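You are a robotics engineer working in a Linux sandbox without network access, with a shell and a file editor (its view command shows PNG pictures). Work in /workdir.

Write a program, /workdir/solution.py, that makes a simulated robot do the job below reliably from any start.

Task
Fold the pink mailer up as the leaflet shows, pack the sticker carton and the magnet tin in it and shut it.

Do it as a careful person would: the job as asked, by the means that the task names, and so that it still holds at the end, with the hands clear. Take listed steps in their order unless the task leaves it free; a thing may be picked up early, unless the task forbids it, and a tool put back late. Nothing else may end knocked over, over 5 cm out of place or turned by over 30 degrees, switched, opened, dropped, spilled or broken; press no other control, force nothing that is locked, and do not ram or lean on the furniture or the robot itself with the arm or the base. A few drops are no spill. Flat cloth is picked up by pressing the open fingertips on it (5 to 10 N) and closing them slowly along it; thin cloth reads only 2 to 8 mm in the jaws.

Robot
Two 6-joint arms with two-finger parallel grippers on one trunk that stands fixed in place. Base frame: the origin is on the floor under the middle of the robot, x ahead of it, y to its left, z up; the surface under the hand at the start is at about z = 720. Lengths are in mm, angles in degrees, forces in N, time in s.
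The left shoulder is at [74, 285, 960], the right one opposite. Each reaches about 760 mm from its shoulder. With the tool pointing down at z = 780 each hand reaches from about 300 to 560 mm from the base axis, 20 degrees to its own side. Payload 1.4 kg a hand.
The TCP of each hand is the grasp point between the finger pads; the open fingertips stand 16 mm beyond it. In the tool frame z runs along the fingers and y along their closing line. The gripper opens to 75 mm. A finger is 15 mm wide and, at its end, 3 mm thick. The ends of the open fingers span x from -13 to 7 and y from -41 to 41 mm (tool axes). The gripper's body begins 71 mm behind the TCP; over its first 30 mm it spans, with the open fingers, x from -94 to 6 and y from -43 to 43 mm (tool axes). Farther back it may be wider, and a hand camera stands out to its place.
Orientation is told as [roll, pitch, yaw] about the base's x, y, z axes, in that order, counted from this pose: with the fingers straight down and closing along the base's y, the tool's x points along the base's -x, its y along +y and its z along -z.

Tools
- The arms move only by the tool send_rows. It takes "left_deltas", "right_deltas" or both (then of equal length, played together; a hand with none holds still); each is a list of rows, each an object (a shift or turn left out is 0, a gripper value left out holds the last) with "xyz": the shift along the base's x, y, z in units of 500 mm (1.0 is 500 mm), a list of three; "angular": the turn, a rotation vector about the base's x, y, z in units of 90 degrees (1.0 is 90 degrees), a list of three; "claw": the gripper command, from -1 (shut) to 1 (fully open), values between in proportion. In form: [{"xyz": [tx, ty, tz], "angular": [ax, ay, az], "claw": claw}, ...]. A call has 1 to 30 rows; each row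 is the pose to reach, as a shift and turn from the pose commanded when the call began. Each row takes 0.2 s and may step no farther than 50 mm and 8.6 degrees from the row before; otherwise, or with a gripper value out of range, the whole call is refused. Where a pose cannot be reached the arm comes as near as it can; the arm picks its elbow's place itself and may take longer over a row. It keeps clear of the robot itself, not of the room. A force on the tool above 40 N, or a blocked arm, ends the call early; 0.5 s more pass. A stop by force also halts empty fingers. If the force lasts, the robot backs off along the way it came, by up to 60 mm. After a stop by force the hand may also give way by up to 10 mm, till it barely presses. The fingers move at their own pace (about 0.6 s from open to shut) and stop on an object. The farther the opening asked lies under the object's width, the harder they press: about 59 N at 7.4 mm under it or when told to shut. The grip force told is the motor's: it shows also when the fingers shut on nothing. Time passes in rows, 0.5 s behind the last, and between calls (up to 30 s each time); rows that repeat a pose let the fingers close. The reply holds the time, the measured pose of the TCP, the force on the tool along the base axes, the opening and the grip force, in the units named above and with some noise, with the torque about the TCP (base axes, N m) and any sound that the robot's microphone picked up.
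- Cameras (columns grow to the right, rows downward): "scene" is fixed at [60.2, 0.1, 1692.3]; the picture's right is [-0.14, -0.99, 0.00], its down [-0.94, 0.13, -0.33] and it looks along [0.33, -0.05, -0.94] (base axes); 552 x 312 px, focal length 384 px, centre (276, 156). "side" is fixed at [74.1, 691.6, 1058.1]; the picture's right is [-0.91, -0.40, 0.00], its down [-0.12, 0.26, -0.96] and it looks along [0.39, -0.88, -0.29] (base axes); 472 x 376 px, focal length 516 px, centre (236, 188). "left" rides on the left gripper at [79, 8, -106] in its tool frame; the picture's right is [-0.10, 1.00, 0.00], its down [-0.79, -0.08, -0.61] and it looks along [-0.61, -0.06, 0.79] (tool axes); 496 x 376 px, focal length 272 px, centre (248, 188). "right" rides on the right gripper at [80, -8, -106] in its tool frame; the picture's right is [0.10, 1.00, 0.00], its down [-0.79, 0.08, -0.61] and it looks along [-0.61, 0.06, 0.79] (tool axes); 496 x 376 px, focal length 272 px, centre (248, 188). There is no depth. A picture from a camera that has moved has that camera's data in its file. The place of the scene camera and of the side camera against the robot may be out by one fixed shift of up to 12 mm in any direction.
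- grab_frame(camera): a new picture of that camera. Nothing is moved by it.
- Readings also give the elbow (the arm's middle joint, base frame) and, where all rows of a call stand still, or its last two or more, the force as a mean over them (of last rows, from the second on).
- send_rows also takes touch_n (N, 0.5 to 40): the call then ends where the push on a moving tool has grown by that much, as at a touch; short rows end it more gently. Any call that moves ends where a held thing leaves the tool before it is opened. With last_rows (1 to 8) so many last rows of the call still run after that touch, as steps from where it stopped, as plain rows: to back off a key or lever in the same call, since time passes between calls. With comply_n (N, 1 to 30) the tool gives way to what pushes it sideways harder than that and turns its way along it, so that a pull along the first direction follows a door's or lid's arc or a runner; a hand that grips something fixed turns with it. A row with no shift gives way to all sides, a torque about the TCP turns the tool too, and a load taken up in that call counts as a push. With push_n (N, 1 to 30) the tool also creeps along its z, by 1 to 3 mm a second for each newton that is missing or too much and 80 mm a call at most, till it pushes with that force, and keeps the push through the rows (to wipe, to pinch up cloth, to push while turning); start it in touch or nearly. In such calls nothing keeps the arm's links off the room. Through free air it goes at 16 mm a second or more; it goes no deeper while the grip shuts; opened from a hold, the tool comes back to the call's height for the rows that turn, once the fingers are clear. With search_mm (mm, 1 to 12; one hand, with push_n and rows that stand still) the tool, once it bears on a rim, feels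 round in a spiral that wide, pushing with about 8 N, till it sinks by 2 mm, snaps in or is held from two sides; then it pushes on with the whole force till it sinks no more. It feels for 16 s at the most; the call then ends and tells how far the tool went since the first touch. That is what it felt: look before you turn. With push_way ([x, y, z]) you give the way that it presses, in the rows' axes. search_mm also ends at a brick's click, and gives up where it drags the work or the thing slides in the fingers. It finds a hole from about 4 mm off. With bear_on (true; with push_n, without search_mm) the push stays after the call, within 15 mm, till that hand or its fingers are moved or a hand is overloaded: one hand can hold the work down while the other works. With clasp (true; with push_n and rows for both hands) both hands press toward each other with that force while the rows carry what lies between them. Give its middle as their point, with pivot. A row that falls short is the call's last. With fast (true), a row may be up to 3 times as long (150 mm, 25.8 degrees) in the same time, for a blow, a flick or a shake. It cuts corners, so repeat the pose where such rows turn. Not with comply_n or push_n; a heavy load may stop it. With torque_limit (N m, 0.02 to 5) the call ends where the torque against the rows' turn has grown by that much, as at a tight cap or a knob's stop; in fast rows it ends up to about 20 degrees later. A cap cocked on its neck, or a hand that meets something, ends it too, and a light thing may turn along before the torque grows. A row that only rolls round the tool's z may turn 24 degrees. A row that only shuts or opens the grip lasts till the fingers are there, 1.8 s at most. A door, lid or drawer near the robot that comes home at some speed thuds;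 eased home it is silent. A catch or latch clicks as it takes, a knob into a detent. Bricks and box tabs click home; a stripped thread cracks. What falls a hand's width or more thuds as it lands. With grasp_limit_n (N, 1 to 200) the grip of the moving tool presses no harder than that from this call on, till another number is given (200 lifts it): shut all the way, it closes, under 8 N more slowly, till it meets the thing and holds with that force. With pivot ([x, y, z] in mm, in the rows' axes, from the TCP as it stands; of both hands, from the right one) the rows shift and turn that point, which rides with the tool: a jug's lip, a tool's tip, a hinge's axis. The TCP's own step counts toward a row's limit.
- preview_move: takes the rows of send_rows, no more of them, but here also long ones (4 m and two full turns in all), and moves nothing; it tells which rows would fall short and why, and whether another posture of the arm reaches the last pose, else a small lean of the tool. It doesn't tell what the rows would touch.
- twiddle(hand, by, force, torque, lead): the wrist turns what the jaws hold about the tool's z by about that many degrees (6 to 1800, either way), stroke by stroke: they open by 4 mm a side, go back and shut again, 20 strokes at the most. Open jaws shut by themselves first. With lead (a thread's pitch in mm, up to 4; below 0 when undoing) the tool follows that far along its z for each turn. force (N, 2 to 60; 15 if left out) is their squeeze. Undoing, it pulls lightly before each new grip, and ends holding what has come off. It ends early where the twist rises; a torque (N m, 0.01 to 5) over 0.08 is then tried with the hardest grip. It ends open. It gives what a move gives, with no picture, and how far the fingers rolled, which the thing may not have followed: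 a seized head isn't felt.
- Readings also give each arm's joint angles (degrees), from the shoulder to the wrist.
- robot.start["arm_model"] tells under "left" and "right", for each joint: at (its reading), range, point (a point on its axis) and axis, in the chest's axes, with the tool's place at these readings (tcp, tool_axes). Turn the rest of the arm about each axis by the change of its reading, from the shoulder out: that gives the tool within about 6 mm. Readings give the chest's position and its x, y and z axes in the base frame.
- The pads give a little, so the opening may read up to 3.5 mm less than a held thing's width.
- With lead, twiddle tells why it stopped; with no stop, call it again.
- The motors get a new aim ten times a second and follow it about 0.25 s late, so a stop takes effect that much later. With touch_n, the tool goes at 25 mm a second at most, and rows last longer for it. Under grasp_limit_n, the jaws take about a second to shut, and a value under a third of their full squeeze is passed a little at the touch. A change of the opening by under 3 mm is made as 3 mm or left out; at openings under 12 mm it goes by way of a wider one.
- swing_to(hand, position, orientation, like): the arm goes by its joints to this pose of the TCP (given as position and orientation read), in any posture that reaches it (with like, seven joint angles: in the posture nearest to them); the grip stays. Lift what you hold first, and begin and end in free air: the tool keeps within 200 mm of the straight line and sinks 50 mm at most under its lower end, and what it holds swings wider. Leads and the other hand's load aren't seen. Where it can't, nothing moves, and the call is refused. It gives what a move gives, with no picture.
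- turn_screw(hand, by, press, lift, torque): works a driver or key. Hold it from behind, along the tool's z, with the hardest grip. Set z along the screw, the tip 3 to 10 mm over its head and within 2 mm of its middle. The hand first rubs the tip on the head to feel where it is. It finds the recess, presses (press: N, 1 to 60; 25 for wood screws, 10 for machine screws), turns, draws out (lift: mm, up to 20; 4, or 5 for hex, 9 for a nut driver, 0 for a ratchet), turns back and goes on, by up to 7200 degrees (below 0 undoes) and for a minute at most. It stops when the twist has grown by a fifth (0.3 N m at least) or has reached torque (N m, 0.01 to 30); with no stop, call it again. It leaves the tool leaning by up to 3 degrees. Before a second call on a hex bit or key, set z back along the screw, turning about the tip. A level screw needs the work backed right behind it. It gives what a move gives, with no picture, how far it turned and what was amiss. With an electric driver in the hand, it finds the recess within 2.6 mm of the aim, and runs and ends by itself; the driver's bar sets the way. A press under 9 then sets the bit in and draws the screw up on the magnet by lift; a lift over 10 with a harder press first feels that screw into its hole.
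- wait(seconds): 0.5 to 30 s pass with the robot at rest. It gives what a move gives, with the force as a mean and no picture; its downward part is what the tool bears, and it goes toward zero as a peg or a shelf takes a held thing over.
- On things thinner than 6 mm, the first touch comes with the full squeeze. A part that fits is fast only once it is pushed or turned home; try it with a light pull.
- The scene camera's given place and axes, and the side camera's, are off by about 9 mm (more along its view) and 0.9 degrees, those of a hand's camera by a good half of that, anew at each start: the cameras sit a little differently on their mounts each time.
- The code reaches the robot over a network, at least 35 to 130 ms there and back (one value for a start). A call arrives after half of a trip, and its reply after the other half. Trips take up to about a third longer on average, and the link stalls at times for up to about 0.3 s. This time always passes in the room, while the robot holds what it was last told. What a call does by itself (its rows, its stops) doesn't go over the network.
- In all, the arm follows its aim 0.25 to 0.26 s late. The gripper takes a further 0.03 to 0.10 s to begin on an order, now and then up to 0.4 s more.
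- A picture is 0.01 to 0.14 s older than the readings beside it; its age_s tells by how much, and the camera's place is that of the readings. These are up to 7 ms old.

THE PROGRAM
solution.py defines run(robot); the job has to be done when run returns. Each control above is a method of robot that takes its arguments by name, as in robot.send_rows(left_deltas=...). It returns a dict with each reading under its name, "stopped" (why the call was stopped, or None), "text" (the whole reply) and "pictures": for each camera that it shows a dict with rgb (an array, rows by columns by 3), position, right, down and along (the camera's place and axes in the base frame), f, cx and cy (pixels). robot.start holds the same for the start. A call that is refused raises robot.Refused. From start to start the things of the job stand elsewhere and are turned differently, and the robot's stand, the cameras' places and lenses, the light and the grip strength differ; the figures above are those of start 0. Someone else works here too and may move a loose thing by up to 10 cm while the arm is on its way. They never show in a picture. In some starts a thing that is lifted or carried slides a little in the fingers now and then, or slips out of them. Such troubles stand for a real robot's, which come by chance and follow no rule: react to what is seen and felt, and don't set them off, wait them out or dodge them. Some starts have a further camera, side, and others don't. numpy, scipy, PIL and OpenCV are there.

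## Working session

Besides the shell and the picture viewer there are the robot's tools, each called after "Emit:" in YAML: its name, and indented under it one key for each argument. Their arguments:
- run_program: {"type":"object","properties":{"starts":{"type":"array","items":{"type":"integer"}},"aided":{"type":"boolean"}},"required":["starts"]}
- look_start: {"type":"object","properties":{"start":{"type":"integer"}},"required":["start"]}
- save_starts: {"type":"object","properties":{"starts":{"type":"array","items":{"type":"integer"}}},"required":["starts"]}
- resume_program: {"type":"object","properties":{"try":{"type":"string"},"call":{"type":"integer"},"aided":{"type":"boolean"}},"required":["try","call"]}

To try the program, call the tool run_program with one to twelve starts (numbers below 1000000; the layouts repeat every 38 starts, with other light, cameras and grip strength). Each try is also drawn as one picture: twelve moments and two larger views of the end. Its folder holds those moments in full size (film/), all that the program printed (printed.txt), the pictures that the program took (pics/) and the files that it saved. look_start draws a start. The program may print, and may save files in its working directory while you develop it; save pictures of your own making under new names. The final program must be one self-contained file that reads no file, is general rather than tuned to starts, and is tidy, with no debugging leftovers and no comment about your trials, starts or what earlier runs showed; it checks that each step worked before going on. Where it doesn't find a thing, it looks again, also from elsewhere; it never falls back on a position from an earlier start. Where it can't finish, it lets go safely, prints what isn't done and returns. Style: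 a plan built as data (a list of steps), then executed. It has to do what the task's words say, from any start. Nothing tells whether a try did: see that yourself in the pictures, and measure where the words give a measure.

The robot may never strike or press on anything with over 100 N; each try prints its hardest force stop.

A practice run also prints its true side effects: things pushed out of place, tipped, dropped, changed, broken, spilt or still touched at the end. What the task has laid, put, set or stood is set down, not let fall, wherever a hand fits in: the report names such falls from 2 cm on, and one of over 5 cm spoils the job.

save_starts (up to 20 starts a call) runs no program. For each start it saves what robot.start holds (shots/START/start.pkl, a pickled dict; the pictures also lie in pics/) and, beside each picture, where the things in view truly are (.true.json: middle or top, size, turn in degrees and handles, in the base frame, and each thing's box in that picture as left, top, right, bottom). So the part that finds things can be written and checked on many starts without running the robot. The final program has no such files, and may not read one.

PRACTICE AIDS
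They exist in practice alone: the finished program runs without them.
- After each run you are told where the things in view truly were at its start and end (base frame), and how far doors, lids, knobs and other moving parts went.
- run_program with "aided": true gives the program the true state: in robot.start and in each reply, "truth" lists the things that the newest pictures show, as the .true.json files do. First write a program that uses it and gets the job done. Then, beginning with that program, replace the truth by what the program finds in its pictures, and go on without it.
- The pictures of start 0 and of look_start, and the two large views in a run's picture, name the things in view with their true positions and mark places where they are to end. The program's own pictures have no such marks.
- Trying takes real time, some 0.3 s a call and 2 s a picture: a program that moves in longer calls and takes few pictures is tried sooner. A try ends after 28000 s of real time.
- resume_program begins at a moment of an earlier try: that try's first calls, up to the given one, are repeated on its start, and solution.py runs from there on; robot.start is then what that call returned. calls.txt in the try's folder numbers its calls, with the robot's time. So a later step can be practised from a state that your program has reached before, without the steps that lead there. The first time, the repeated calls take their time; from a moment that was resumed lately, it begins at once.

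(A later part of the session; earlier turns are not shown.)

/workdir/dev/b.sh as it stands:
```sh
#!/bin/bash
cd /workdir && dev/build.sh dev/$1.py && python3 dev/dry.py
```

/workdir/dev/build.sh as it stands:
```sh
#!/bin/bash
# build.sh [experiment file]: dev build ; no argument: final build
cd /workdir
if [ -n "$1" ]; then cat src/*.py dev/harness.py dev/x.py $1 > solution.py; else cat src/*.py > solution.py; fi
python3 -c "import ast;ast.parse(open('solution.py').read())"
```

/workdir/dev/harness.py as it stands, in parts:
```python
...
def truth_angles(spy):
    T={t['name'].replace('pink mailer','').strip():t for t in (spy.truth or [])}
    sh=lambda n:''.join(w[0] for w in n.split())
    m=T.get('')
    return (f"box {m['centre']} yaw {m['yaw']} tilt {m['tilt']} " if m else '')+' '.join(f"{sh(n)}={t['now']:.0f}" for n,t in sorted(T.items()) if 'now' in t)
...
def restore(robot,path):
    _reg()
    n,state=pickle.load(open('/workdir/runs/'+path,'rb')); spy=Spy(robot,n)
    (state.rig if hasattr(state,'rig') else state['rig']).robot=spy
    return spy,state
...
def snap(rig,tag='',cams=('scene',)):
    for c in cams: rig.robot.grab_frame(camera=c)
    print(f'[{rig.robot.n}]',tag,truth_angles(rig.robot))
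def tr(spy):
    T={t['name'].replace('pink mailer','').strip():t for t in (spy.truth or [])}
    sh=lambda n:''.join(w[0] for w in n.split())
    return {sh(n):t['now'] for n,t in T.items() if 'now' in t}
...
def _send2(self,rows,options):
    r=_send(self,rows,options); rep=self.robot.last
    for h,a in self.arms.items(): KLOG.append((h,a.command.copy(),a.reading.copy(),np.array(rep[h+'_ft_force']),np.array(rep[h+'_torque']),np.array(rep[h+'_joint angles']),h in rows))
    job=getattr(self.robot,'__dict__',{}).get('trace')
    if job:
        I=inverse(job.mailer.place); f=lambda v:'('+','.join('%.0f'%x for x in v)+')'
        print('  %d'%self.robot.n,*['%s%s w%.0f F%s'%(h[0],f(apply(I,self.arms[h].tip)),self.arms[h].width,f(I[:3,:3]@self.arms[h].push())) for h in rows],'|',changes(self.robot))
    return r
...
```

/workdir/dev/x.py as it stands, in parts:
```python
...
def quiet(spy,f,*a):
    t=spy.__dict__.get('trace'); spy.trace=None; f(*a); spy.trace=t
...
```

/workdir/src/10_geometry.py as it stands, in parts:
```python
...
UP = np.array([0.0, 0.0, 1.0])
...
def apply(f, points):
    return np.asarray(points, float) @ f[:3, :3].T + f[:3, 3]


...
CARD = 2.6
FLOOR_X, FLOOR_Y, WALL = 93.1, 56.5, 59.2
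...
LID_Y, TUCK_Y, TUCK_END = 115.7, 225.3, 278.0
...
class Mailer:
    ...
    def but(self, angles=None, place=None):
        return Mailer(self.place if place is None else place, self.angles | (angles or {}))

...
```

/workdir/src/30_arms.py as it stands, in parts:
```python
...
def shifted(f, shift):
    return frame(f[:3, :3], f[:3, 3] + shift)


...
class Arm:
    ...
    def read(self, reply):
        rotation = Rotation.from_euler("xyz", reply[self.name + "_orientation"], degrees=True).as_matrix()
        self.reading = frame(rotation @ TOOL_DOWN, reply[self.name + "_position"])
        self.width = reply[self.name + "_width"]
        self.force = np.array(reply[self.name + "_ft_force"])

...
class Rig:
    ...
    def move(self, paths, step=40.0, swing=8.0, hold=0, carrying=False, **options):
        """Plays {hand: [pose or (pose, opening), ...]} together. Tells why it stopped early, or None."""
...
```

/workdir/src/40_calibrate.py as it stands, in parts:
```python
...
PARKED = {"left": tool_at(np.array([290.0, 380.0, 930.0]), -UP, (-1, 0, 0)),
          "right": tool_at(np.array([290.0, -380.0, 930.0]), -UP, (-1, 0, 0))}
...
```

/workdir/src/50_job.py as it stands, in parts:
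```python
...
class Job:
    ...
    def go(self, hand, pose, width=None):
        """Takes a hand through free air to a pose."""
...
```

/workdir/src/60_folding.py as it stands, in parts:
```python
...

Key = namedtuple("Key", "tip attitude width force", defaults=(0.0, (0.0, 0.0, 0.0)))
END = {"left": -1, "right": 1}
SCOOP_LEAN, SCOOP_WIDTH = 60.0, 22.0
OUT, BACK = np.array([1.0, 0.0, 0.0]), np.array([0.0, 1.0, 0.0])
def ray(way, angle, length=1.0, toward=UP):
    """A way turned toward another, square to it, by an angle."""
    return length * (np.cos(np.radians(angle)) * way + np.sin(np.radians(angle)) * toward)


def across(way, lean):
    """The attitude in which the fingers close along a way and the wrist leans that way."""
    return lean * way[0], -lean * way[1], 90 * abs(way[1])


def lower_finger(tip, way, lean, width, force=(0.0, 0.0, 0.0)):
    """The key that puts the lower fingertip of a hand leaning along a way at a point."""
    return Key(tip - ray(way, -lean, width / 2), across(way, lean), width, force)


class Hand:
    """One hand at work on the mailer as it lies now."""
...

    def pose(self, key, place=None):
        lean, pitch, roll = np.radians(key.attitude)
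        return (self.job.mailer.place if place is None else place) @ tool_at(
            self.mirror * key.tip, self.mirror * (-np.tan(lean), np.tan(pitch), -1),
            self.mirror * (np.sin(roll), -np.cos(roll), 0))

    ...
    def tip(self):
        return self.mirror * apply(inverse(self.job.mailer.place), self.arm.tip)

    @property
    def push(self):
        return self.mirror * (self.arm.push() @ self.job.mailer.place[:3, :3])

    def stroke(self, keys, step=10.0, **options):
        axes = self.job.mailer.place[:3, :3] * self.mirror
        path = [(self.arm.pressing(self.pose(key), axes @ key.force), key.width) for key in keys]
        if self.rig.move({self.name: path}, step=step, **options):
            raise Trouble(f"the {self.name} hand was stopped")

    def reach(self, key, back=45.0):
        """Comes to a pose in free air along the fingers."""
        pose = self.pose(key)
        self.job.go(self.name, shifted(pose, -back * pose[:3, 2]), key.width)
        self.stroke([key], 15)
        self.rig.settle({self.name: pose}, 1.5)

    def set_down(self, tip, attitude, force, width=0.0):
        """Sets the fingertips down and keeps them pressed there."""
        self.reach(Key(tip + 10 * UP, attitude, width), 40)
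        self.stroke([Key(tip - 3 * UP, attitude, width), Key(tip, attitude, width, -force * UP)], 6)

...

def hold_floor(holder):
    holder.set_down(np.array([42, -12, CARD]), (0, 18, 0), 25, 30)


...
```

```bash
cd /workdir && head -36 runs/039_start19/printed.txt | cut -c1-120
```

```text
[72]  box [427.0, -14.0, 722.0] yaw -4.0 tilt 0 bw=-0 fw=0 lbe=0 lfe=0 liw=0 llw=0 low=-0 lwt=0 l=0 rfe=0 rlw=0 tf=0
  74 r(-24,-82,13) w74 F(-0,0,-2) | x=427 y=-14 yaw=-4
  76 r(-25,-84,-3) w74 F(-0,0,-21) | 
  77 r(-25,-83,-3) w68 F(0,-0,-21) | y=-16
  78 r(-25,-82,4) w66 F(0,-0,-21) | fw=14
  79 r(-26,-78,12) w61 F(1,-1,-22) | fw=0 y=-14
  80 r(-26,-74,14) w57 F(1,-1,-23) | 
  81 r(-25,-81,22) w74 F(0,1,-7) | 
  82 r(-25,-85,71) w75 F(-0,0,1) | 
  84 l(-26,29,15) w0 F(0,-0,-1) | 
  86 l(-26,34,-6) w0 F(-0,0,-26) | 
  88 r(-22,-120,24) w22 F(0,1,-1) | 
  90 r(-25,-121,8) w22 F(0,1,-2) | 
  91 r(-23,-107,9) w22 F(1,9,-4) | 
  92 r(-21,-107,9) w22 F(0,10,-3) | 
  93 r(-24,-102,9) w22 F(0,9,-2) | x=430 y=-8
True
  94 r(-24,-96,20) w22 F(-0,-1,1) | 
  95 r(-24,-87,39) w22 F(-0,0,-0) | 
  96 r(-25,-73,46) w22 F(0,-0,-0) | 
  97 r(-26,-59,50) w22 F(0,-0,0) | 
  98 r(-25,-43,52) w22 F(0,0,-0) | 
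  99 r(-26,-29,49) w22 F(0,1,-1) | 
  100 r(-27,-17,39) w22 F(0,1,-1) | 
  101 r(-29,-11,24) w22 F(0,1,-1) | 
  102 r(-28,-9,10) w22 F(0,1,-1) | 
  103 r(-24,-72,49) w22 F(-0,0,-0) | 
  104 r(-25,-124,90) w22 F(-0,-2,2) | 
  105 l(-26,71,55) w0 F(0,0,0) | 
[113] front seen [428.3  -7.6] -3.3 front=-0 lo=1 lt=-0 lbe=-1 rfe=0 share 0.87 n 791
     true box [430.0, -8.0, 722.0] yaw -4.0 tilt 0
== checkpoint 113 front t=165.2
  115 l(-24,243,10) w75 F(-0,0,-1) | 
  117 l(-26,245,-5) w75 F(-0,0,-20) | 
  118 l(-26,245,-5) w67 F(-0,0,-20) | 
  119 l(-26,243,2) w65 F(0,0,-20) | tf=14
```

```bash
cd /workdir
python3 - <<'E'
s=open('src/60_folding.py').read()
a=s.index('    def set_down('); b=s.index('def hold_floor')
new='''    def set_down(self, key):
        """Sets the fingertips down and keeps them pressed there."""
        free = key._replace(force=NO_FORCE)
        self.reach(free._replace(tip=key.tip + 10 * UP), 40)
        self.stroke([free._replace(tip=key.tip - 3 * UP), key], 6)

    def withdraw(self, back=70.0, width=None):
        """Stops pressing and draws the fingers straight back."""
        pose, width = self.arm.pose, self.arm.opening if width is None else width
        self.rig.move({self.name: [(pose, width), (shifted(pose, -back * pose[:3, 2]), width)]}, step=15)

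    def sweep(self, crease, way, end, radius, lean, width=0.0, most=22.0, inward=0.0):
        """Pushes a flap round its crease with a fingertip, leading that by the force it takes. Tells how far it got."""
        angle, stalls = 0.0, 0
        while stalls < 6:
            offset = self.tip + ray(way, -lean(angle), width / 2) - crease
            angle, last = (np.degrees(np.arctan2(offset @ UP, offset @ way)) + 60) % 360 - 60, angle
            force, stalls = max(0.0, self.push @ ray(way, angle + 90)), stalls + (angle < last + 1)
            if angle > end - 2 or force > most or np.linalg.norm(offset[np.abs(way + UP) > 0]) < radius(angle) - 14:
                break
            self.stroke([lower_finger(crease + ray(way, a, radius(a)), way, lean(a), width,
                                      ray(way, a + 90, force + 0.5) - ray(way, a, inward))
                         for a in np.linspace(angle, min(angle + 18, end + 2), 4)[1:]], 8)
        return angle

    def peel(self, crease, way, length, end):
        """Lifts a flat flap: one finger's pad slides on the table against its edge, and carries that up by friction."""
        def key(out, force):
            return lower_finger(crease + (length + out) * way + 0.7 * UP, way, PEEL_LEAN, PEEL_WIDTH, force)

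        self.set_down(key(8, -3 * UP))
        for force in (7, 9, 11):
            self.stroke([key(0, -force * way - 3 * UP)], 6)
            if (self.tip - key(0, NO_FORCE).tip) @ way < 0.5:
                break
        self.stroke([key(0, -7 * way - 3 * UP), key(0, -7 * way)], 5)
        angle = self.sweep(crease, way, end, ramp((0, length)), ramp((0, PEEL_LEAN)), PEEL_WIDTH, inward=7)
        self.stroke([lower_finger(crease + ray(way, angle, length + out), way, PEEL_LEAN, PEEL_WIDTH) for out in (2, 20)])
        self.withdraw(30)

    def slip_under(self, crease, way, length, lean):
        """Slides the shut fingers along the table under the edge of a flap that is raised a little."""
        self.reach(Key(crease + (length + 16) * way + 10 * UP, across(way, lean)), 35)
        self.stroke([Key(crease + (length + out) * way + CARD / 2 * UP, across(way, lean)) for out in (11, -14)], 7)


# ---------------------------------------------------------------- folding

def ramp(*points):
    return lambda angle: np.interp(angle, *zip(*points))


def hold(hand, tip, way, lean):
    """Holds the mailer down against a hand that works on a flap lying that way."""
    hand.set_down(Key(tip + CARD * UP, across(-way, lean), 0, 3 * way - 28 * UP))


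def lay_over(hand, crease, way, lean):
    """Pushes a wall over till it lies nearly flat on the floor, so that it springs back to upright."""
    hand.sweep(crease, way, 168, ramp((0, 50), (60, 45)), ramp((0, lean)), most=26)
    hand.stroke([Key(crease + ray(way, angle, 45), across(way, lean)) for angle in range(160, 50, -20)], 9)


def raise_front(job, holder, worker):
    crease, way = np.array([25, -FLOOR_Y, 0]), -BACK
    hold(holder, np.array([25, 28, 0]), way, 30)
    worker.peel(crease, way, WALL, 55)
    job.mailer = job.mailer.but({"front": 22.0})
    worker.slip_under(crease, way, WALL, 38)
    lay_over(worker, crease, way, 38)
    job.mailer = job.mailer.but({"front": 85.0, "left front ear": -38.0, "right front ear": -38.0})
    worker.withdraw()
    holder.withdraw()


def raise_back(job, holder, worker):
    crease, way, attitude = np.array([25, FLOOR_Y, 0]), BACK, across(BACK, 45)
    hold(holder, np.array([25, 165, 0]), way, 35)
    worker.peel(np.array([25, TUCK_Y, 0]), way, TUCK_END - TUCK_Y, 50)
    job.mailer = job.mailer.but({"tuck": 20.0})
    holder.withdraw()
    hold(holder, np.array([25, -14, 0]), way, 18)
    worker.slip_under(crease, way, TUCK_END - FLOOR_Y - 5, 45)
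    worker.sweep(crease, way, 100, ramp((0, 200), (30, 190), (60, 165)), ramp((0, 45)))
    worker.stroke([Key(crease + ray(way, angle, radius), attitude) for angle, radius in ((70, 165), (35, 165), (8, 110))], 15)
    worker.stroke([Key(crease + ray(way, 8, 50), attitude)], 10)
    lay_over(worker, crease, way, 45)
    worker.stroke([Key(crease + out * way + 25 * UP, attitude) for out in (110, 200)], 20)
    job.mailer = job.mailer.but({"back": 85.0, "lid": -10.0})
    holder.withdraw(90)


'''
s=s[:a]+new+s[b:]
s=s.replace('SCOOP_LEAN, SCOOP_WIDTH = 60.0, 22.0','PEEL_LEAN, PEEL_WIDTH = 20.0, 60.0')
s=s.replace('Key = namedtuple("Key", "tip attitude width force", defaults=(0.0, (0.0, 0.0, 0.0)))','NO_FORCE = np.zeros(3)\nKey = namedtuple("Key", "tip attitude width force", defaults=(0.0, NO_FORCE))')
s=s.replace('force=(0.0, 0.0, 0.0))','force=NO_FORCE)')
s=s.replace('holder.set_down(np.array([42, -12, CARD]), (0, 18, 0), 25, 30)','holder.set_down(Key(np.array([42, -12, CARD]), (0, 18, 0), 30, -25 * UP))')
open('src/60_folding.py','w').write(s)
E
dev/b.sh e18
```

```text
dry ok t=114 []
```

Emit:
resume_program:
  try: "025_start19"
  call: 71
  aided: true

```text
start 19: the program ran to its end; ended at 245 s after 88 calls; force stops 0; side effects: none; picture: runs/040_start19/film.png
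truly, at the start (base frame, mm): pink mailer middle [436.0, -38.0, 721.0], turned -84.0 degrees; sticker carton middle [576.0, 327.0, 728.0], turned -65.0 degrees; pink mailer inside top [440.0, -37.0, 723.0], turned -84.0 degrees; magnet tin middle [585.0, -243.0, 728.0], turned -157.0 degrees; pink mailer left front ear middle [339.0, 67.0, 721.0], turned to -0.0 degrees (shut 90.0, open 0.0); pink mailer left inner wall middle [415.0, 149.0, 721.0], turned to 0.0 degrees (shut 90.0, open 0.0); pink mailer left wall top middle [418.0, 117.0, 721.0], turned to 0.0 degrees (shut 90.0, open 0.0); pink mailer left outer wall middle [422.0, 85.0, 721.0], turned to -0.0 degrees (shut 90.0, open 0.0); pink mailer front wall middle [351.0, -47.0, 721.0], turned to -0.0 degrees (shut 90.0, open 0.0); pink mailer left back ear middle [507.0, 86.0, 721.0], turned to 0.0 degrees (shut 90.0, open 0.0); pink mailer back wall middle [521.0, -28.0, 721.0], turned to -0.0 degrees (shut 90.0, open 0.0); pink mailer left lid wing middle [594.0, 85.0, 721.0], turned to 0.0 degrees (shut 90.0, open 0.0); pink mailer right front ear middle [365.0, -161.0, 721.0], turned to 0.0 degrees (shut 90.0, open 0.0); pink mailer right outer wall middle [450.0, -160.0, 721.0], turned to -0.0 degrees (shut 90.0, open 0.0); pink mailer right inner wall middle [457.0, -225.0, 721.0], turned to 0.0 degrees (shut 90.0, open 0.0); pink mailer lid middle [605.0, -19.0, 721.0], turned to 0.0 degrees (shut 90.0, open 0.0)
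truly, at the end (base frame, mm): pink mailer middle [425.0, -16.0, 722.0], turned -4.0 degrees; sticker carton middle [576.0, 327.0, 728.0], turned -65.0 degrees; pink mailer inside top [426.0, -12.0, 723.0], turned -4.0 degrees; magnet tin middle [585.0, -243.0, 728.0], turned -157.0 degrees; pink mailer front wall middle [420.0, -102.0, 722.0], turned to 0.5 degrees (shut 90.0, open 0.0); pink mailer left front ear middle [305.0, -93.0, 722.0], turned to 0.0 degrees (shut 90.0, open 0.0); pink mailer left lid wing middle [333.0, 161.0, 722.0], turned to 0.1 degrees (shut 90.0, open 0.0); pink mailer left back ear middle [316.0, 76.0, 722.0], turned to 0.1 degrees (shut 90.0, open 0.0); pink mailer lid middle [436.0, 154.0, 722.0], turned to 0.0 degrees (shut 90.0, open 0.0); pink mailer back wall middle [431.0, 70.0, 722.0], turned to -0.0 degrees (shut 90.0, open 0.0); pink mailer left outer wall middle [303.0, -8.0, 721.0], turned to -0.0 degrees (shut 90.0, open 0.0); pink mailer tuck flap middle [442.0, 235.0, 722.0], turned to -0.1 degrees (shut 90.0, open 0.0); pink mailer left wall top middle [270.0, -6.0, 721.0], turned to 0.1 degrees (shut 90.0, open 0.0); pink mailer right front ear middle [535.0, -108.0, 722.0], turned to 0.0 degrees (shut 90.0, open 0.0); pink mailer left inner wall middle [238.0, -4.0, 722.0], turned to -0.0 degrees (shut 90.0, open 0.0); pink mailer right lid wing middle [540.0, 148.0, 722.0], turned to 0.0 degrees (shut 90.0, open 0.0)
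truly, parts that move: pink mailer left front ear turns from 90 (shut) to 0 (open) degrees: -0 at the start, -0 to -0 on the way, 0 at the end; pink mailer left inner wall turns from 90 (shut) to 0 (open) degrees: 0 at the start, 0 to 0 on the way, -0 at the end; pink mailer left wall top turns from 90 (shut) to 0 (open) degrees: 0 at the start, 0 to 0.1 on the way, 0.1 at the end; pink mailer left outer wall turns from 90 (shut) to 0 (open) degrees: -0 at the start, -0 to -0 on the way, -0 at the end; pink mailer front wall turns from 90 (shut) to 0 (open) degrees: -0 at the start, -0 to 0.5 on the way, 0.5 at the end; pink mailer left back ear turns from 90 (shut) to 0 (open) degrees: 0 at the start, 0 to 0.1 on the way, 0.1 at the end; pink mailer back wall turns from 90 (shut) to 0 (open) degrees: -0 at the start, -0 to -0 on the way, -0 at the end; pink mailer left lid wing turns from 90 (shut) to 0 (open) degrees: 0 at the start, 0 to 0.1 on the way, 0.1 at the end
22.0] yaw -4.0 tilt 0 bw=-0 fw=0 lbe=0 lfe=0 liw=0 llw=0 low=-0 lwt=0 l=0 rfe=0 rlw=0 tf=0
  74 l(-27,28,16) w0 F(0,-0,-1) | x=427 y=-14 yaw=-4
  76 l(-28,32,-6) w0 F(-0,-2,-26) | 
  78 r(-25,-97,23) w60 F(0,1,-2) | 
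  80 r(-25,-98,8) w60 F(-0,0,-2) | 
  81 r(-26,-84,9) w61 F(0,6,-2) | 
  82 r(-26,-83,11) w61 F(0,6,1) | 
  83 r(-25,-62,33) w60 F(0,2,1) | 
  84 r(-25,-91,53) w60 F(-0,-1,1) | 
  85 r(-28,-103,78) w60 F(0,-1,2) | 
  87 r(-25,-132,11) w0 F(0,1,-1) | 
  88 r(-24,-102,2) w0 F(-0,0,-1) | 
  89 r(-23,-102,16) w0 F(-0,0,0) | 
  90 r(-24,-93,28) w0 F(-0,0,1) | 
  91 r(-25,-80,37) w0 F(0,-0,0) | 
  92 r(-26,-66,42) w0 F(0,-0,0) | 
  93 r(-25,-52,47) w0 F(0,1,-1) | 
  94 r(-24,-35,44) w0 F(-0,0,-1) | 
  95 r(-27,-25,33) w0 F(0,1,-1) | 
  96 r(-29,-19,19) w0 F(0,1,-1) | 
  97 r(-29,-16,4) w0 F(0,1,-1) | 
  98 r(-24,-79,37) w0 F(-0,-1,1) | 
  99 r(-24,-122,88) w0 F(-0,-1,1) | 
  100 l(-28,64,52) w0 F(0,1,1) | 
[108] front seen [425.8 -13.5] -3.7 front=1 lt=1 share 0.88 n 821
     true box [427.0, -14.0, 722.0] yaw -4.0 tilt 0
== checkpoint 108 front t=154.8
  110 r(-25,164,15) w0 F(0,1,-1) | 
  112 r(-29,159,-5) w0 F(-0,2,-23) | 
  113 r(-29,159,-6) w0 F(-0,3,-26) | 
  115 l(-23,259,24) w60 F(-0,-1,-2) | 
  117 l(-25,261,7) w60 F(-0,-0,-1) | 
  118 l(-27,247,8) w60 F(-0,-6,-1) | 
  119 l(-27,247,9) w60 F(0,-6,1) | 
  120 l(-29,221,25) w60 F(0,-1,2) | 
  121 l(-27,257,45) w60 F(0,1,1) | 
  122 l(-27,265,70) w60 F(0,1,1) | 
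  123 r(-31,120,45) w0 F(-0,-1,1) | x=425 y=-16
  125 r(-26,-16,15) w0 F(0,1,-2) | 
  127 r(-27,-17,-3) w0 F(-0,2,-26) | 
  129 l(-24,290,12) w0 F(-0,-1,-1) | 
  131 l(-26,273,-0) w0 F(0,-4,-2) | 
  132 l(-25,242,58) w0 F(-0,-0,1) | 
  133 l(-26,204,110) w0 F(0,0,1) | 
  134 l(-26,152,139) w0 F(-0,0,1) | 
  135 l(-26,101,159) w0 F(0,0,0) | 
  136 l(-25,48,167) w0 F(0,-1,-1) | 
  137 l(-27,20,164) w0 F(0,-0,-1) | 
  138 l(-22,166,18) w0 F(-0,-1,-1) | 
  139 l(-22,105,12) w0 F(-0,-1,-1) | 
  140 l(-24,96,25) w0 F(-0,-0,0) | 
  141 l(-26,84,36) w0 F(-0,1,0) | 
  142 l(-27,69,41) w0 F(0,1,1) | 
  143 l(-27,55,45) w0 F(0,-0,-0) | 
  144 l(-25,39,45) w0 F(0,-0,-1) | 
  145 l(-27,26,36) w0 F(0,-0,-0) | 
  146 l(-27,18,24) w0 F(0,-1,-1) | 
  147 l(-28,16,6) w0 F(0,-0,-0) | 
  148 l(-24,77,38) w0 F(-0,1,1) | 
  149 l(-24,253,26) w0 F(-0,1,1) | 
  150 r(-28,-44,77) w0 F(0,-1,2) | 
[159] back seen [424.6 -16.1] -3.1 front=1 tuck=-0 lt=0 lbe=0 lw=1 share 0.87 n 808
     true box [425.0, -16.0, 722.0] yaw -4.0 tilt 0
== checkpoint 159 back t=244.6
```

```bash
cd /workdir && python3 - <<'E'
s=open('src/60_folding.py').read()
s=s.replace('''            self.mirror * key.tip, self.mirror * (-np''','''            self.mirror * key.tip + self.level * UP, self.mirror * (-np''')
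s=s.replace('''self.arm.tip)

''','''self.arm.tip) - self.level * UP

''',1)
s=s.replace('''1, 1])

    def pose''','''1, 1])
        self.level = 0.0

    def pose''')
a=s.index('        self.set_down(key(8, -3 * UP))'); b=s.index('        angle = self.sweep(crease, way, end, ramp((0, length))')
s=s[:a]+'''        self.set_down(key(8, -11 * UP))
        self.level += (self.tip - key(8, NO_FORCE).tip) @ UP + 0.5
        print("level", self.level)
        for force in (7, 9, 11):
            self.stroke([key(0, -force * way - 3 * UP)], 6)
            if (self.tip - key(0, NO_FORCE).tip) @ way < 0.5:
                break
        for a in (0, 3, 6): self.stroke([lower_finger(crease + ray(way, a, length), way, PEEL_LEAN, PEEL_WIDTH, -7*way)], 5)
'''+s[b:]
open('src/60_folding.py','w').write(s)
s=open('dev/harness.py').read()
s=s.replace("f=lambda v:'('+','.join('%.0f'%x for x in v)+')'","f=lambda v:'('+','.join('%.0f'%x for x in v)+')'; g=lambda v:'(%.0f,%.0f,%.1f)'%tuple(v)").replace("(h[0],f(apply(I,self.arms[h].tip))","(h[0],g(apply(I,self.arms[h].tip))")
open('dev/harness.py','w').write(s)
E
cat > dev/e19.py <<'E'
def run(robot):
    spy,job=restore(robot,'025_start19/ck_0071.pkl'); rig=job.rig; snap(rig); spy.trace=job
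    L,R=Hand(job,'left',-1),Hand(job,'right',-1)
    quiet(spy,hold,L,np.array([25,28,0]),-BACK,30); R.peel(np.array([25,-FLOOR_Y,0]),-BACK,WALL,55); L.withdraw()
    job.go('left',PARKED['left']); quiet(spy,hold,R,np.array([25,165,0]),BACK,35); L.peel(np.array([25,TUCK_Y,0]),BACK,TUCK_END-TUCK_Y,50); R.withdraw()
E
dev/b.sh e19
```

```text
dry ok t=49 []
```

Emit:
resume_program:
  try: "025_start19"
  call: 71
  aided: true

```text
start 19: the program ran to its end; ended at 170 s after 37 calls; force stops 0; side effects: none; picture: runs/041_start19/film.png
truly, at the start (base frame, mm): pink mailer middle [436.0, -38.0, 721.0], turned -84.0 degrees; sticker carton middle [576.0, 327.0, 728.0], turned -65.0 degrees; pink mailer inside top [440.0, -37.0, 723.0], turned -84.0 degrees; magnet tin middle [585.0, -243.0, 728.0], turned -157.0 degrees; pink mailer left front ear middle [339.0, 67.0, 721.0], turned to -0.0 degrees (shut 90.0, open 0.0); pink mailer left inner wall middle [415.0, 149.0, 721.0], turned to 0.0 degrees (shut 90.0, open 0.0); pink mailer left wall top middle [418.0, 117.0, 721.0], turned to 0.0 degrees (shut 90.0, open 0.0); pink mailer left outer wall middle [422.0, 85.0, 721.0], turned to -0.0 degrees (shut 90.0, open 0.0); pink mailer front wall middle [351.0, -47.0, 721.0], turned to -0.0 degrees (shut 90.0, open 0.0); pink mailer left back ear middle [507.0, 86.0, 721.0], turned to 0.0 degrees (shut 90.0, open 0.0); pink mailer back wall middle [521.0, -28.0, 721.0], turned to -0.0 degrees (shut 90.0, open 0.0); pink mailer left lid wing middle [594.0, 85.0, 721.0], turned to 0.0 degrees (shut 90.0, open 0.0); pink mailer right front ear middle [365.0, -161.0, 721.0], turned to 0.0 degrees (shut 90.0, open 0.0); pink mailer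 right outer wall middle [450.0, -160.0, 721.0], turned to -0.0 degrees (shut 90.0, open 0.0); pink mailer right inner wall middle [457.0, -225.0, 721.0], turned to 0.0 degrees (shut 90.0, open 0.0); pink mailer lid middle [605.0, -19.0, 721.0], turned to 0.0 degrees (shut 90.0, open 0.0)
truly, at the end (base frame, mm): pink mailer middle [427.0, -14.0, 722.0], turned -4.0 degrees; sticker carton middle [576.0, 327.0, 728.0], turned -65.0 degrees; pink mailer inside top [427.0, -10.0, 723.0], turned -4.0 degrees; magnet tin middle [585.0, -243.0, 728.0], turned -157.0 degrees; pink mailer back wall middle [433.0, 72.0, 722.0], turned to -0.0 degrees (shut 90.0, open 0.0); pink mailer lid middle [439.0, 156.0, 721.0], turned to 0.0 degrees (shut 90.0, open 0.0); pink mailer left back ear middle [318.0, 78.0, 722.0], turned to 0.1 degrees (shut 90.0, open 0.0); pink mailer left lid wing middle [336.0, 164.0, 722.0], turned to 0.1 degrees (shut 90.0, open 0.0); pink mailer tuck flap middle [445.0, 236.0, 722.0], turned to 0.0 degrees (shut 90.0, open 0.0); pink mailer right lid wing middle [542.0, 149.0, 722.0], turned to 0.0 degrees (shut 90.0, open 0.0); pink mailer left outer wall middle [304.0, -6.0, 721.0], turned to -0.0 degrees (shut 90.0, open 0.0); pink mailer right back ear middle [547.0, 62.0, 722.0], turned to 0.0 degrees (shut 90.0, open 0.0); pink mailer left wall top middle [271.0, -3.0, 721.0], turned to 0.1 degrees (shut 90.0, open 0.0); pink mailer right outer wall middle [549.0, -23.0, 722.0], turned to -0.0 degrees (shut 90.0, open 0.0); pink mailer left inner wall middle [239.0, -1.0, 722.0], turned to 0.0 degrees (shut 90.0, open 0.0); pink mailer front wall middle [421.0, -100.0, 722.0], turned to -0.0 degrees (shut 90.0, open 0.0)
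truly, parts that move: pink mailer left front ear turns from 90 (shut) to 0 (open) degrees: -0 at the start, -0 to -0 on the way, 0 at the end; pink mailer left inner wall turns from 90 (shut) to 0 (open) degrees: 0 at the start, 0 to 0 on the way, 0 at the end; pink mailer left wall top turns from 90 (shut) to 0 (open) degrees: 0 at the start, 0 to 0.1 on the way, 0.1 at the end; pink mailer left outer wall turns from 90 (shut) to 0 (open) degrees: -0 at the start, -0 to -0 on the way, -0 at the end; pink mailer front wall turns from 90 (shut) to 0 (open) degrees: -0 at the start, -0 to 0.5 on the way, -0 at the end; pink mailer left back ear turns from 90 (shut) to 0 (open) degrees: 0 at the start, 0 to 0.1 on the way, 0.1 at the end; pink mailer back wall turns from 90 (shut) to 0 (open) degrees: -0 at the start, -0 to -0 on the way, -0 at the end; pink mailer left lid wing turns from 90 (shut) to 0 (open) degrees: 0 at the start, 0 to 0.1 on the way, 0.1 at the end
[72]  box [427.0, -14.0, 722.0] yaw -4.0 tilt 0 bw=-0 fw=0 lbe=0 lfe=0 liw=0 llw=0 low=-0 lwt=0 l=0 rfe=0 rlw=0 tf=0
  79 r(-25,-97,22.6) w60 F(0,1,-1) | x=427 y=-14 yaw=-4
  81 r(-25,-99,6.8) w60 F(-0,0,-10) | 
level -3.689185035424366
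  82 r(-25,-84,9.1) w61 F(-0,6,-3) | 
  83 r(-25,-83,10.2) w61 F(0,7,-1) | 
  84 r(-25,-83,10.3) w61 F(-0,6,1) | 
  85 r(-25,-83,10.5) w61 F(-0,5,2) | 
  86 r(-27,-54,37.7) w60 F(0,1,2) | 
  87 r(-25,-77,66.1) w60 F(-0,-1,1) | 
  88 r(-26,-88,90.2) w60 F(0,-1,2) | 
  89 l(-28,64,52.1) w0 F(0,1,1) | 
  97 l(-25,261,22.7) w60 F(-0,-1,-1) | 
  99 l(-26,261,5.2) w60 F(0,-0,-9) | 
level -5.234334600569063
  100 l(-27,247,7.1) w60 F(0,-7,-4) | 
  101 l(-27,247,7.6) w60 F(0,-7,-1) | 
  102 l(-27,247,7.8) w60 F(0,-6,-0) | 
  103 l(-27,247,8.3) w60 F(0,-6,1) | 
  104 l(-27,247,15.7) w60 F(0,-6,2) | tf=9
  105 l(-30,207,35.6) w60 F(0,-0,2) | tf=0
  106 l(-27,218,70.1) w60 F(0,1,2) | 
  107 l(-28,227,93.6) w60 F(0,1,2) | 
  108 r(-29,121,44.7) w0 F(-0,-1,1) |
```

```bash
cd /workdir && grep -l "28" dev/e[4-9].py; cat dev/e7.py | cut -c1-220; for r in 010 011 012; do echo == $r; tail -12 runs/${r}_start24/printed.txt | cut -c1-200; done
```

```text
dev/e7.py
dev/e8.py
dev/e9.py
def run(robot):
    spy,S=restore(robot,'013_start19/ck_0024.pkl'); rig,box=S['rig'],S['box']
    B=lambda tip,z,x: box@tool_at(np.array(tip,float),z,np.array(x,float))
    H=B((55,-82,2),(-.15,0,-1),(0,-1,0))
    rig.travel({'right':(shifted(H,(0,0,60)),0)});rig.move({'right':[shifted(H,(0,0,10)),shifted(H,(0,0,-34))]},step=12); st(rig,box,'right')
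    w=30; a=rig.arms['left']; I=inverse(box)
    def L(x,z,t,s):
        T=B((x,-82,z),(t,s,-1),(0,-1,0)); y=T[:3,1]*np.sign(T[:3,1]@box[:3,0])
        return shifted(T,y*w/2)
    def s(tag):
        p=apply(I@a.pose,TIP*1+[0,0,0]); y=(I@a.pose)[:3,1]; y=y*np.sign(y[0]); p=p-y*w/2
        return f"{tag} ({p[0]:.1f},{p[2]:.1f}) F({(I[:3,:3]@a.force)[0]:.0f},{a.force[2]:.0f}) {tr(spy).get('lfe')}|"
    rig.travel({'left':(L(-150,60,0,0),w)}); spy.grab_frame(camera='side')
    for th,sw,press,pre in ((0,0,6,20),(6,0,6,20),(15,0,6,20),(30,0,6,20),(-6,0,6,20),(6,15,6,20),(6,-15,6,20),(6,0,12,30),(6,0,3,30)):
        t,sw_=np.tan(np.radians(th)),np.tan(np.radians(sw)); out=f'{th} {sw} {press} {pre}: '
        rig.move({'left':[L(-147,25,t,sw_),L(-147,6,t,sw_)]}); rig.move({'left':[L(-147,-press,t,sw_)]},step=5); out+=s('dn')
        rig.move({'left':[L(-142+pre,-press,t,sw_)]},step=5); out+=s('push')
        rig.move({'left':[L(-142+pre,5,t,sw_)]},step=4); out+=s('up')
        rig.move({'left':[L(-141+pre,15,t,sw_)]},step=4); out+=s('up')
        rig.move({'left':[L(-135+pre,28,t,sw_)]},step=4); out+=s('up')
        rig.move({'left':[L(-160,28,t,sw_)]},step=15); out+=s('off')
        print(out, [t['centre'] for t in spy.truth if t['name']=='pink mailer'])
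    pickle.dump(KLOG,open('klog.pkl','wb'))
== 010
[44]  left tip [-102.8   -1.1   53.5] aim [-102.1   -0.    54.8] F [ 0.   0.5 -1.4] w 30.2
      46 released [322.0, -16.0, 721.0] [-0.0, 0.1, 0.0]
      48 to 90 [322.0, -16.0, 721.0] [-0.0, 0.1, 0.0]
[48]  left tip [-88.1  -0.8  56.2] aim [-86.7   0.   57.5] F [-1.  -0.1  0.3] w 30.2
      50 released [322.0, -16.0, 721.0] [-0.0, 0.1, 0.0]
      52 to 110 [322.0, -16.0, 721.0] [-0.0, 0.1, 0.0]
[52]  left tip [-71.9   0.1  56.8] aim [-71.3   0.   54.8] F [0.7 0.1 1.1] w 30.2
      54 released [322.0, -16.0, 721.0] [-0.0, 0.1, 0.0]
      56 to 130 [322.0, -16.0, 721.0] [-0.0, 0.1, 0.0]
[56]  left tip [-59.3  -1.1  47.6] aim [-57.8   0.   47. ] F [-1.1 -1.4  2.4] w 30.2
      58 released [322.0, -16.0, 721.0] [-0.0, 0.1, 0.0]
      60 wait [322.0, -16.0, 721.0] [-0.0, 0.1, 0.0]
== 011
[46]  left tip [-94.  -23.1 122.2] aim [-60.  -32.5  50. ] F [-0.9 -0.4  0.5] w 30.1
      48 released [320.0, -9.0, 721.0] 0 [-0.0, -0.0, 0.0]
[48]  left tip [-92.6 -66.9  97.9] aim [-60.  -78.4  23.9] F [0.3 0.1 2.8] w 30.1
      50 to 130 [320.0, -9.0, 721.0] 0 [-0.0, -0.0, 0.0]
[50]  left tip [-92.9  -8.8 116. ] aim [-60.  -19.9  42.7] F [ 1.4 -0.4  1.7] w 30.1
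      52 released [320.0, -9.0, 721.0] 0 [-0.0, -0.0, 0.0]
[52]  left tip [-92.2 -59.  107.7] aim [-60.  -69.   35.1] F [-1.7 -1.   0.2] w 30.1
      54 to 150 [320.0, -9.0, 721.0] 0 [-0.0, -0.0, 0.0]
[54]  left tip [-92.9  -0.5 105.1] aim [-60.  -10.5  31.5] F [ 2.7 -0.7  0.3] w 30.1
      56 released [320.0, -9.0, 721.0] 0 [-0.0, -0.0, 0.0]
[56]  left tip [-92.  -46.7 117. ] aim [-60.  -57.3  44.8] F [-0.4 -0.5  1. ] w 30.1
      58 wait [320.0, -9.0, 721.0] 0 [-0.0, -0.0, 0.0]
== 012tail: cannot open 'runs/012_start24/printed.txt' for reading: No such file or directory
```

```bash
cd /workdir && grep -h "dn (" runs/01[4-9]_start19/printed.txt | cut -c1-230 | head -24; sed -n 8,31p dev/e8.py | cut -c1-200
```

```text
0 0 6 20: dn (-146.8,-0.2) F(-1,4) -0.0|push (-134.8,1.7) F(-4,4) -0.0|up (-129.1,2.8) F(-0,-1) 0.0|up (-125.0,11.3) F(-1,-0) 0.0|up (-119.5,22.7) F(-1,-1) 0.0|off (-160.8,26.7) F(3,-2) 0.0| [[436.0, -38.0, 722.0]]
6 0 6 20: dn (-146.0,-3.1) F(-0,3) 0.0|push (-138.2,-1.9) F(-4,4) -0.0|up (-138.0,-0.5) F(-1,-2) 0.5|up (-129.5,10.3) F(-0,-1) 0.2|up (-119.8,23.4) F(-0,-0) 0.2|off (-160.6,25.2) F(1,-1) 0.2| [[436.0, -38.0, 722.0]]
15 0 6 20: dn (-145.8,-3.1) F(-2,5) 0.2|push (-139.4,-2.8) F(-5,6) 0.2|up (-138.1,-1.5) F(-3,-1) 0.4|up (-137.4,7.0) F(-3,-1) 9.7|up (-121.0,23.7) F(1,-1) 3.1|off (-161.5,26.6) F(1,-2) 3.1| [[436.0, -38.0, 722.0]]
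30 0 6 20: dn (-146.7,-2.5) F(-3,5) 3.1|push (-137.5,-2.2) F(-8,8) 2.4|up (-138.0,-0.7) F(-4,-1) 3.3|up (-137.0,5.7) F(-2,-2) 10.9|up (-132.2,17.1) F(-3,-1) 25.4|off (-160.3,26.4) F(1,-2) 7.4| [[436.0, -38.0, 722.0]]
-6 0 6 20: dn (-148.1,3.0) F(-1,3) -0.0|push (-138.7,5.1) F(-3,5) -0.0|up (-135.4,6.0) F(-0,1) 0.3|up (-127.9,13.0) F(2,-2) 5.6|up (-119.4,24.3) F(1,-1) 5.6|off (-161.7,26.9) F(2,-2) 5.6| [[436.0, -38.0, 722.0]]
6 15 6 20: dn (-146.2,-1.9) F(-2,5) 1.1|push (-142.4,-0.3) F(-4,6) -0.0|up (-138.2,1.5) F(-2,0) 2.2|up (-137.4,9.1) F(-2,-1) 10.5|up (-133.1,22.2) F(-3,-1) 25.6|off (-159.3,25.9) F(1,-1) 7.6| [[436.0, -38.0, 722.0]]
6 -15 6 20: dn (-147.1,-0.8) F(-1,4) 0.6|push (-138.5,0.5) F(-4,3) 1.1|up (-138.9,2.2) F(-4,-0) 2.0|up (-138.4,10.2) F(-3,-1) 10.5|up (-133.8,23.4) F(-4,1) 26.2|off (-165.4,25.4) F(-0,-0) 7.8| [[436.0, -38.0, 722.0]]
6 0 12 30: dn (-145.9,-3.6) F(-0,6) 1.4|push (-143.3,-1.0) F(-9,8) -0.0|up (-137.6,0.9) F(-5,0) 2.0|up (-137.0,8.1) F(-3,-1) 9.8|up (-114.9,24.2) F(-0,1) 8.0|off (-161.3,25.0) F(1,-0) 8.0| [[436.0, -38.0, 722.0]]
6 0 3 30: dn (-148.4,-0.9) F(1,1) 4.5|push (-137.5,1.3) F(-8,4) 6.5|up (-137.3,2.3) F(-6,1) 7.0|up (-136.4,10.1) F(-1,-2) 15.3|up (-130.9,23.2) F(-5,0) 30.8|off (-161.1,24.6) F(0,0) 10.2| [[436.0, -38.0, 722.0]]
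        T=B((x,-82,z),(np.tan(np.radians(th)),0,-1),(0,-1,0)); y=T[:3,1]*np.sign(T[:3,1]@box[:3,0])
        return shifted(T,y*w/2),w
    def s(tag):
        p=apply(I@a.pose,TIP*1+[0,0,0]); y=(I@a.pose)[:3,1]; y=y*np.sign(y[0]); p=p-y*a.width/2
        return f"{tag} ({p[0]:.1f},{p[2]:.1f}) F({(I[:3,:3]@a.force)[0]:.1f},{a.force[2]:.1f}) {tr(spy).get('lfe')}|"
    rig.travel({'left':L(-150,60,25)}); spy.grab_frame(camera='side')
    A=lambda a,r,th,w=w: L(-89.9-r*np.cos(np.radians(a)),r*np.sin(np.radians(a)),th,w)
    rig.move({'left':[L(-147,6,25),L(-147,-4,25)]},step=20)
    rig.move({'left':[L(-114,-4,25),L(-114,5,25),L(-112,18,25),L(-106,32,25),L(-98,42,25),L(-88,52,25)]},step=5); print(s('lift'))
    rig.move({'left':[L(-150,45,25),L(-152,10,30,0)]},step=15); print(s('off'))
    rig.move({'left':[L(-150,0,30,0),L(-128,0,30,0)]},step=10); print(s('under'))
    for b in (45,70,90,110,130,150,170,190):
        rig.move({'left':[A(c,38,42,0) for c in range(b-45 if b<80 else b-75,b+1,15)]},step=12); o=s(f'to {b}')
        rig.move({'left':[A(c,38,42,0) for c in range(b,max(0,b-125),-15)]},step=12); print(o,s('released'))
    for k in range(1): spy.wait(seconds=10); print(s('wait'))
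    rig.move({'right':[shifted(H,(0,0,60))],'left':[shifted(a.aim,(0,0,60))]})
    KLOG.clear()
    for h,sd in (('left',1),('right',-1)):
      for P,pt,cam in (((420,290*sd,720),(0,0,-1),(-1,0,0)),((400,280*sd,720),(.2,-.3*sd,-1),(-1,-.5*sd,0))):
        T=tool_at(np.array(P,float),pt,np.array(cam,float))
        rig.travel({h:shifted(T,(0,0,40))})
        for d in ((0,0,-15),(0,0,-30),(15,0,-30),(0,15,-30),(-15,0,-30),(0,-15,-30),(0,0,-30),(0,0,-10),(0,0,10)):
            rig.move({h:[shifted(T,d)]},step=15,hold=3)
    pickle.dump(KLOG,open('klog.pkl','wb'))
```

```bash
cd /workdir && cat > dev/e19.py <<'E'
def run(robot):
    spy,job=restore(robot,'025_start19/ck_0071.pkl'); rig=job.rig; snap(rig)
    L,R=Hand(job,'left',-1),Hand(job,'right',-1)
    crease,way,length=np.array([25,-FLOOR_Y,0]),-BACK,WALL
    hold(L,np.array([25,28,0]),way,30)
    for lean,w,roll in ((10,40,0),(20,40,0),(30,40,0),(40,40,0),(50,40,0),(8,0,0),(-12,0,0),(20,0,90),(40,0,90),(20,0,-90)):
        def key(a,out,force):
            p=crease+ray(way,a,length+out+(2.5 if w==0 and not roll else 0))+2.5*np.sin(np.radians(max(lean,0)))*UP*(w>0)
            k=lower_finger(p,way,lean,w,force)
            if roll: k=k._replace(attitude=(0,lean,90+roll),tip=k.tip+5.5*way)
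            return k
        try:
            R.set_down(key(0,8,-6*UP))
            R.stroke([key(0,0,-9*way-4*UP)],6); o='%d w%d r%d: out %.1f z %.1f |'%(lean,w,roll,(R.tip-key(0,0,NO_FORCE).tip)@way,(R.tip-key(0,0,NO_FORCE).tip)[2])
            for a,f in ((2,8),(7,8),(11,8),(11,6),(11,4.5),(11,3),(11,2),(11,1)):
                R.stroke([key(a,0,ray(way,a,-f)+1.0*UP)],4); o+=' %.0f/%.1f/z%.0f'%(tr(spy)['fw'],-R.push@way,(R.tip-key(0,0,NO_FORCE).tip)[2])
                if a==11 and tr(spy)['fw']<3: break
            R.stroke([key(25,15,NO_FORCE)]); print(o,'rest',tr(spy)['fw'],truth_angles(spy)[4:20])
        except Trouble as e: print(lean,w,roll,e)
E
dev/b.sh e19 2>&1 | tail -3
```

```text
                                                                        ~~~~~~~^^^^^^
KeyError: 'fw'
```

```bash
cd /workdir && sed -i "s/tr(spy)\['fw'\]/tr(spy).get('fw',0)/g" dev/e19.py && dev/b.sh e19 2>&1 | tail -3
```

```text
dry ok t=122 []
```

Emit:
resume_program:
  try: "025_start19"
  call: 71
  aided: true

```text
start 19: the program ran to its end; ended at 257 s after 102 calls; force stops 0; side effects: order box is still touched; picture: runs/042_start19/film.png
truly, at the start (base frame, mm): pink mailer middle [436.0, -38.0, 721.0], turned -84.0 degrees; sticker carton middle [576.0, 327.0, 728.0], turned -65.0 degrees; pink mailer inside top [440.0, -37.0, 723.0], turned -84.0 degrees; magnet tin middle [585.0, -243.0, 728.0], turned -157.0 degrees; pink mailer left front ear middle [339.0, 67.0, 721.0], turned to -0.0 degrees (shut 90.0, open 0.0); pink mailer left inner wall middle [415.0, 149.0, 721.0], turned to 0.0 degrees (shut 90.0, open 0.0); pink mailer left wall top middle [418.0, 117.0, 721.0], turned to 0.0 degrees (shut 90.0, open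 0.0); pink mailer left outer wall middle [422.0, 85.0, 721.0], turned to -0.0 degrees (shut 90.0, open 0.0); pink mailer front wall middle [351.0, -47.0, 721.0], turned to -0.0 degrees (shut 90.0, open 0.0); pink mailer left back ear middle [507.0, 86.0, 721.0], turned to 0.0 degrees (shut 90.0, open 0.0); pink mailer back wall middle [521.0, -28.0, 721.0], turned to -0.0 degrees (shut 90.0, open 0.0); pink mailer left lid wing middle [594.0, 85.0, 721.0], turned to 0.0 degrees (shut 90.0, open 0.0); pink mailer right front ear middle [365.0, -161.0, 721.0], turned to 0.0 degrees (shut 90.0, open 0.0); pink mailer right outer wall middle [450.0, -160.0, 721.0], turned to -0.0 degrees (shut 90.0, open 0.0); pink mailer right inner wall middle [457.0, -225.0, 721.0], turned to 0.0 degrees (shut 90.0, open 0.0); pink mailer lid middle [605.0, -19.0, 721.0], turned to 0.0 degrees (shut 90.0, open 0.0)
truly, at the end (base frame, mm): pink mailer middle [427.0, -14.0, 721.0], turned -4.0 degrees; sticker carton middle [576.0, 327.0, 728.0], turned -65.0 degrees; pink mailer inside top [428.0, -10.0, 723.0], turned -4.0 degrees; magnet tin middle [585.0, -243.0, 728.0], turned -157.0 degrees; pink mailer back wall middle [434.0, 72.0, 721.0], turned to 0.0 degrees (shut 90.0, open 0.0); pink mailer front wall middle [421.0, -99.0, 722.0], turned to -0.0 degrees (shut 90.0, open 0.0); pink mailer left back ear middle [319.0, 79.0, 722.0], turned to 0.0 degrees (shut 90.0, open 0.0); pink mailer left outer wall middle [305.0, -5.0, 721.0], turned to -0.0 degrees (shut 90.0, open 0.0); pink mailer left front ear middle [307.0, -90.0, 722.0], turned to 0.0 degrees (shut 90.0, open 0.0); pink mailer lid middle [440.0, 156.0, 721.0], turned to -0.0 degrees (shut 90.0, open 0.0);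 pink mailer left wall top middle [272.0, -2.0, 721.0], turned to 0.1 degrees (shut 90.0, open 0.0); pink mailer right back ear middle [548.0, 62.0, 722.0], turned to 0.0 degrees (shut 90.0, open 0.0); pink mailer left lid wing middle [336.0, 164.0, 722.0], turned to 0.0 degrees (shut 90.0, open 0.0); pink mailer right outer wall middle [550.0, -23.0, 721.0], turned to -0.0 degrees (shut 90.0, open 0.0); pink mailer right front ear middle [536.0, -107.0, 722.0], turned to 0.0 degrees (shut 90.0, open 0.0); pink mailer left inner wall middle [240.0, 0.0, 722.0], turned to -0.0 degrees (shut 90.0, open 0.0)
truly, parts that move: pink mailer left front ear turns from 90 (shut) to 0 (open) degrees: -0 at the start, -0 to -0 on the way, 0 at the end; pink mailer left inner wall turns from 90 (shut) to 0 (open) degrees: 0 at the start, 0 to 0 on the way, -0 at the end; pink mailer left wall top turns from 90 (shut) to 0 (open) degrees: 0 at the start, 0 to 0.1 on the way, 0.1 at the end; pink mailer left outer wall turns from 90 (shut) to 0 (open) degrees: -0 at the start, -0 to -0 on the way, -0 at the end; pink mailer front wall turns from 90 (shut) to 0 (open) degrees: -0 at the start, -0 to 6.9 on the way, -0 at the end; pink mailer left back ear turns from 90 (shut) to 0 (open) degrees: 0 at the start, 0 to 0 on the way, 0 at the end; pink mailer back wall turns from 90 (shut) to 0 (open) degrees: -0 at the start, -0 to -0 on the way, 0 at the end; pink mailer left lid wing turns from 90 (shut) to 0 (open) degrees: 0 at the start, 0 to 0 on the way, 0 at the end
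[72]  box [427.0, -14.0, 722.0] yaw -4.0 tilt 0 bw=-0 fw=0 lbe=0 lfe=0 liw=0 llw=0 low=-0 lwt=0 l=0 rfe=0 rlw=0 tf=0
10 w40 r0: out -4.9 z -1.5 | 0/6.5/z-1 3/6.2/z2 5/6.0/z4 7/4.5/z5 0/0.7/z14 rest 0.4 [427.0, -14.0, 7
20 w40 r0: out -4.2 z -1.8 | 1/6.6/z-0 4/6.1/z3 6/5.8/z5 0/1.7/z13 rest 0.5 [427.0, -14.0, 7
30 w40 r0: out -3.8 z -2.1 | 1/6.1/z0 1/2.2/z17 1/0.1/z21 rest 0.7 [427.0, -14.0, 7
40 w40 r0: out -3.2 z -1.9 | 2/6.1/z1 0/1.5/z17 0/0.7/z21 rest 0.5 [427.0, -14.0, 7
50 w40 r0: out -2.7 z -2.2 | 1/6.1/z-1 1/0.8/z15 1/0.4/z19 rest 0.7 [427.0, -14.0, 7
8 w0 r0: out -4.7 z -2.5 | 1/6.8/z-1 4/6.4/z3 7/6.1/z5 0/1.4/z12 rest 0.3 [427.0, -14.0, 7
-12 w0 r0: out -4.1 z -1.8 | 2/7.2/z-0 3/7.4/z1 5/7.4/z3 6/5.4/z6 0/1.5/z10 rest 0.3 [427.0, -14.0, 7
20 w0 r90: out -24.7 z 8.5 | 0/-0.2/z20 0/-0.7/z24 0/-0.4/z27 rest 0.3 [427.0, -14.0, 7
40 w0 r90: out -12.6 z 6.9 | 0/0.6/z18 0/0.6/z21 0/0.7/z23 rest 0.3 [427.0, -14.0, 7
20 w0 r-90: out -14.7 z 2.6 | -0/-0.5/z16 -0/-0.7/z20 -0/-0.9/z23 rest -0.0 [427.0, -14.0, 7
```

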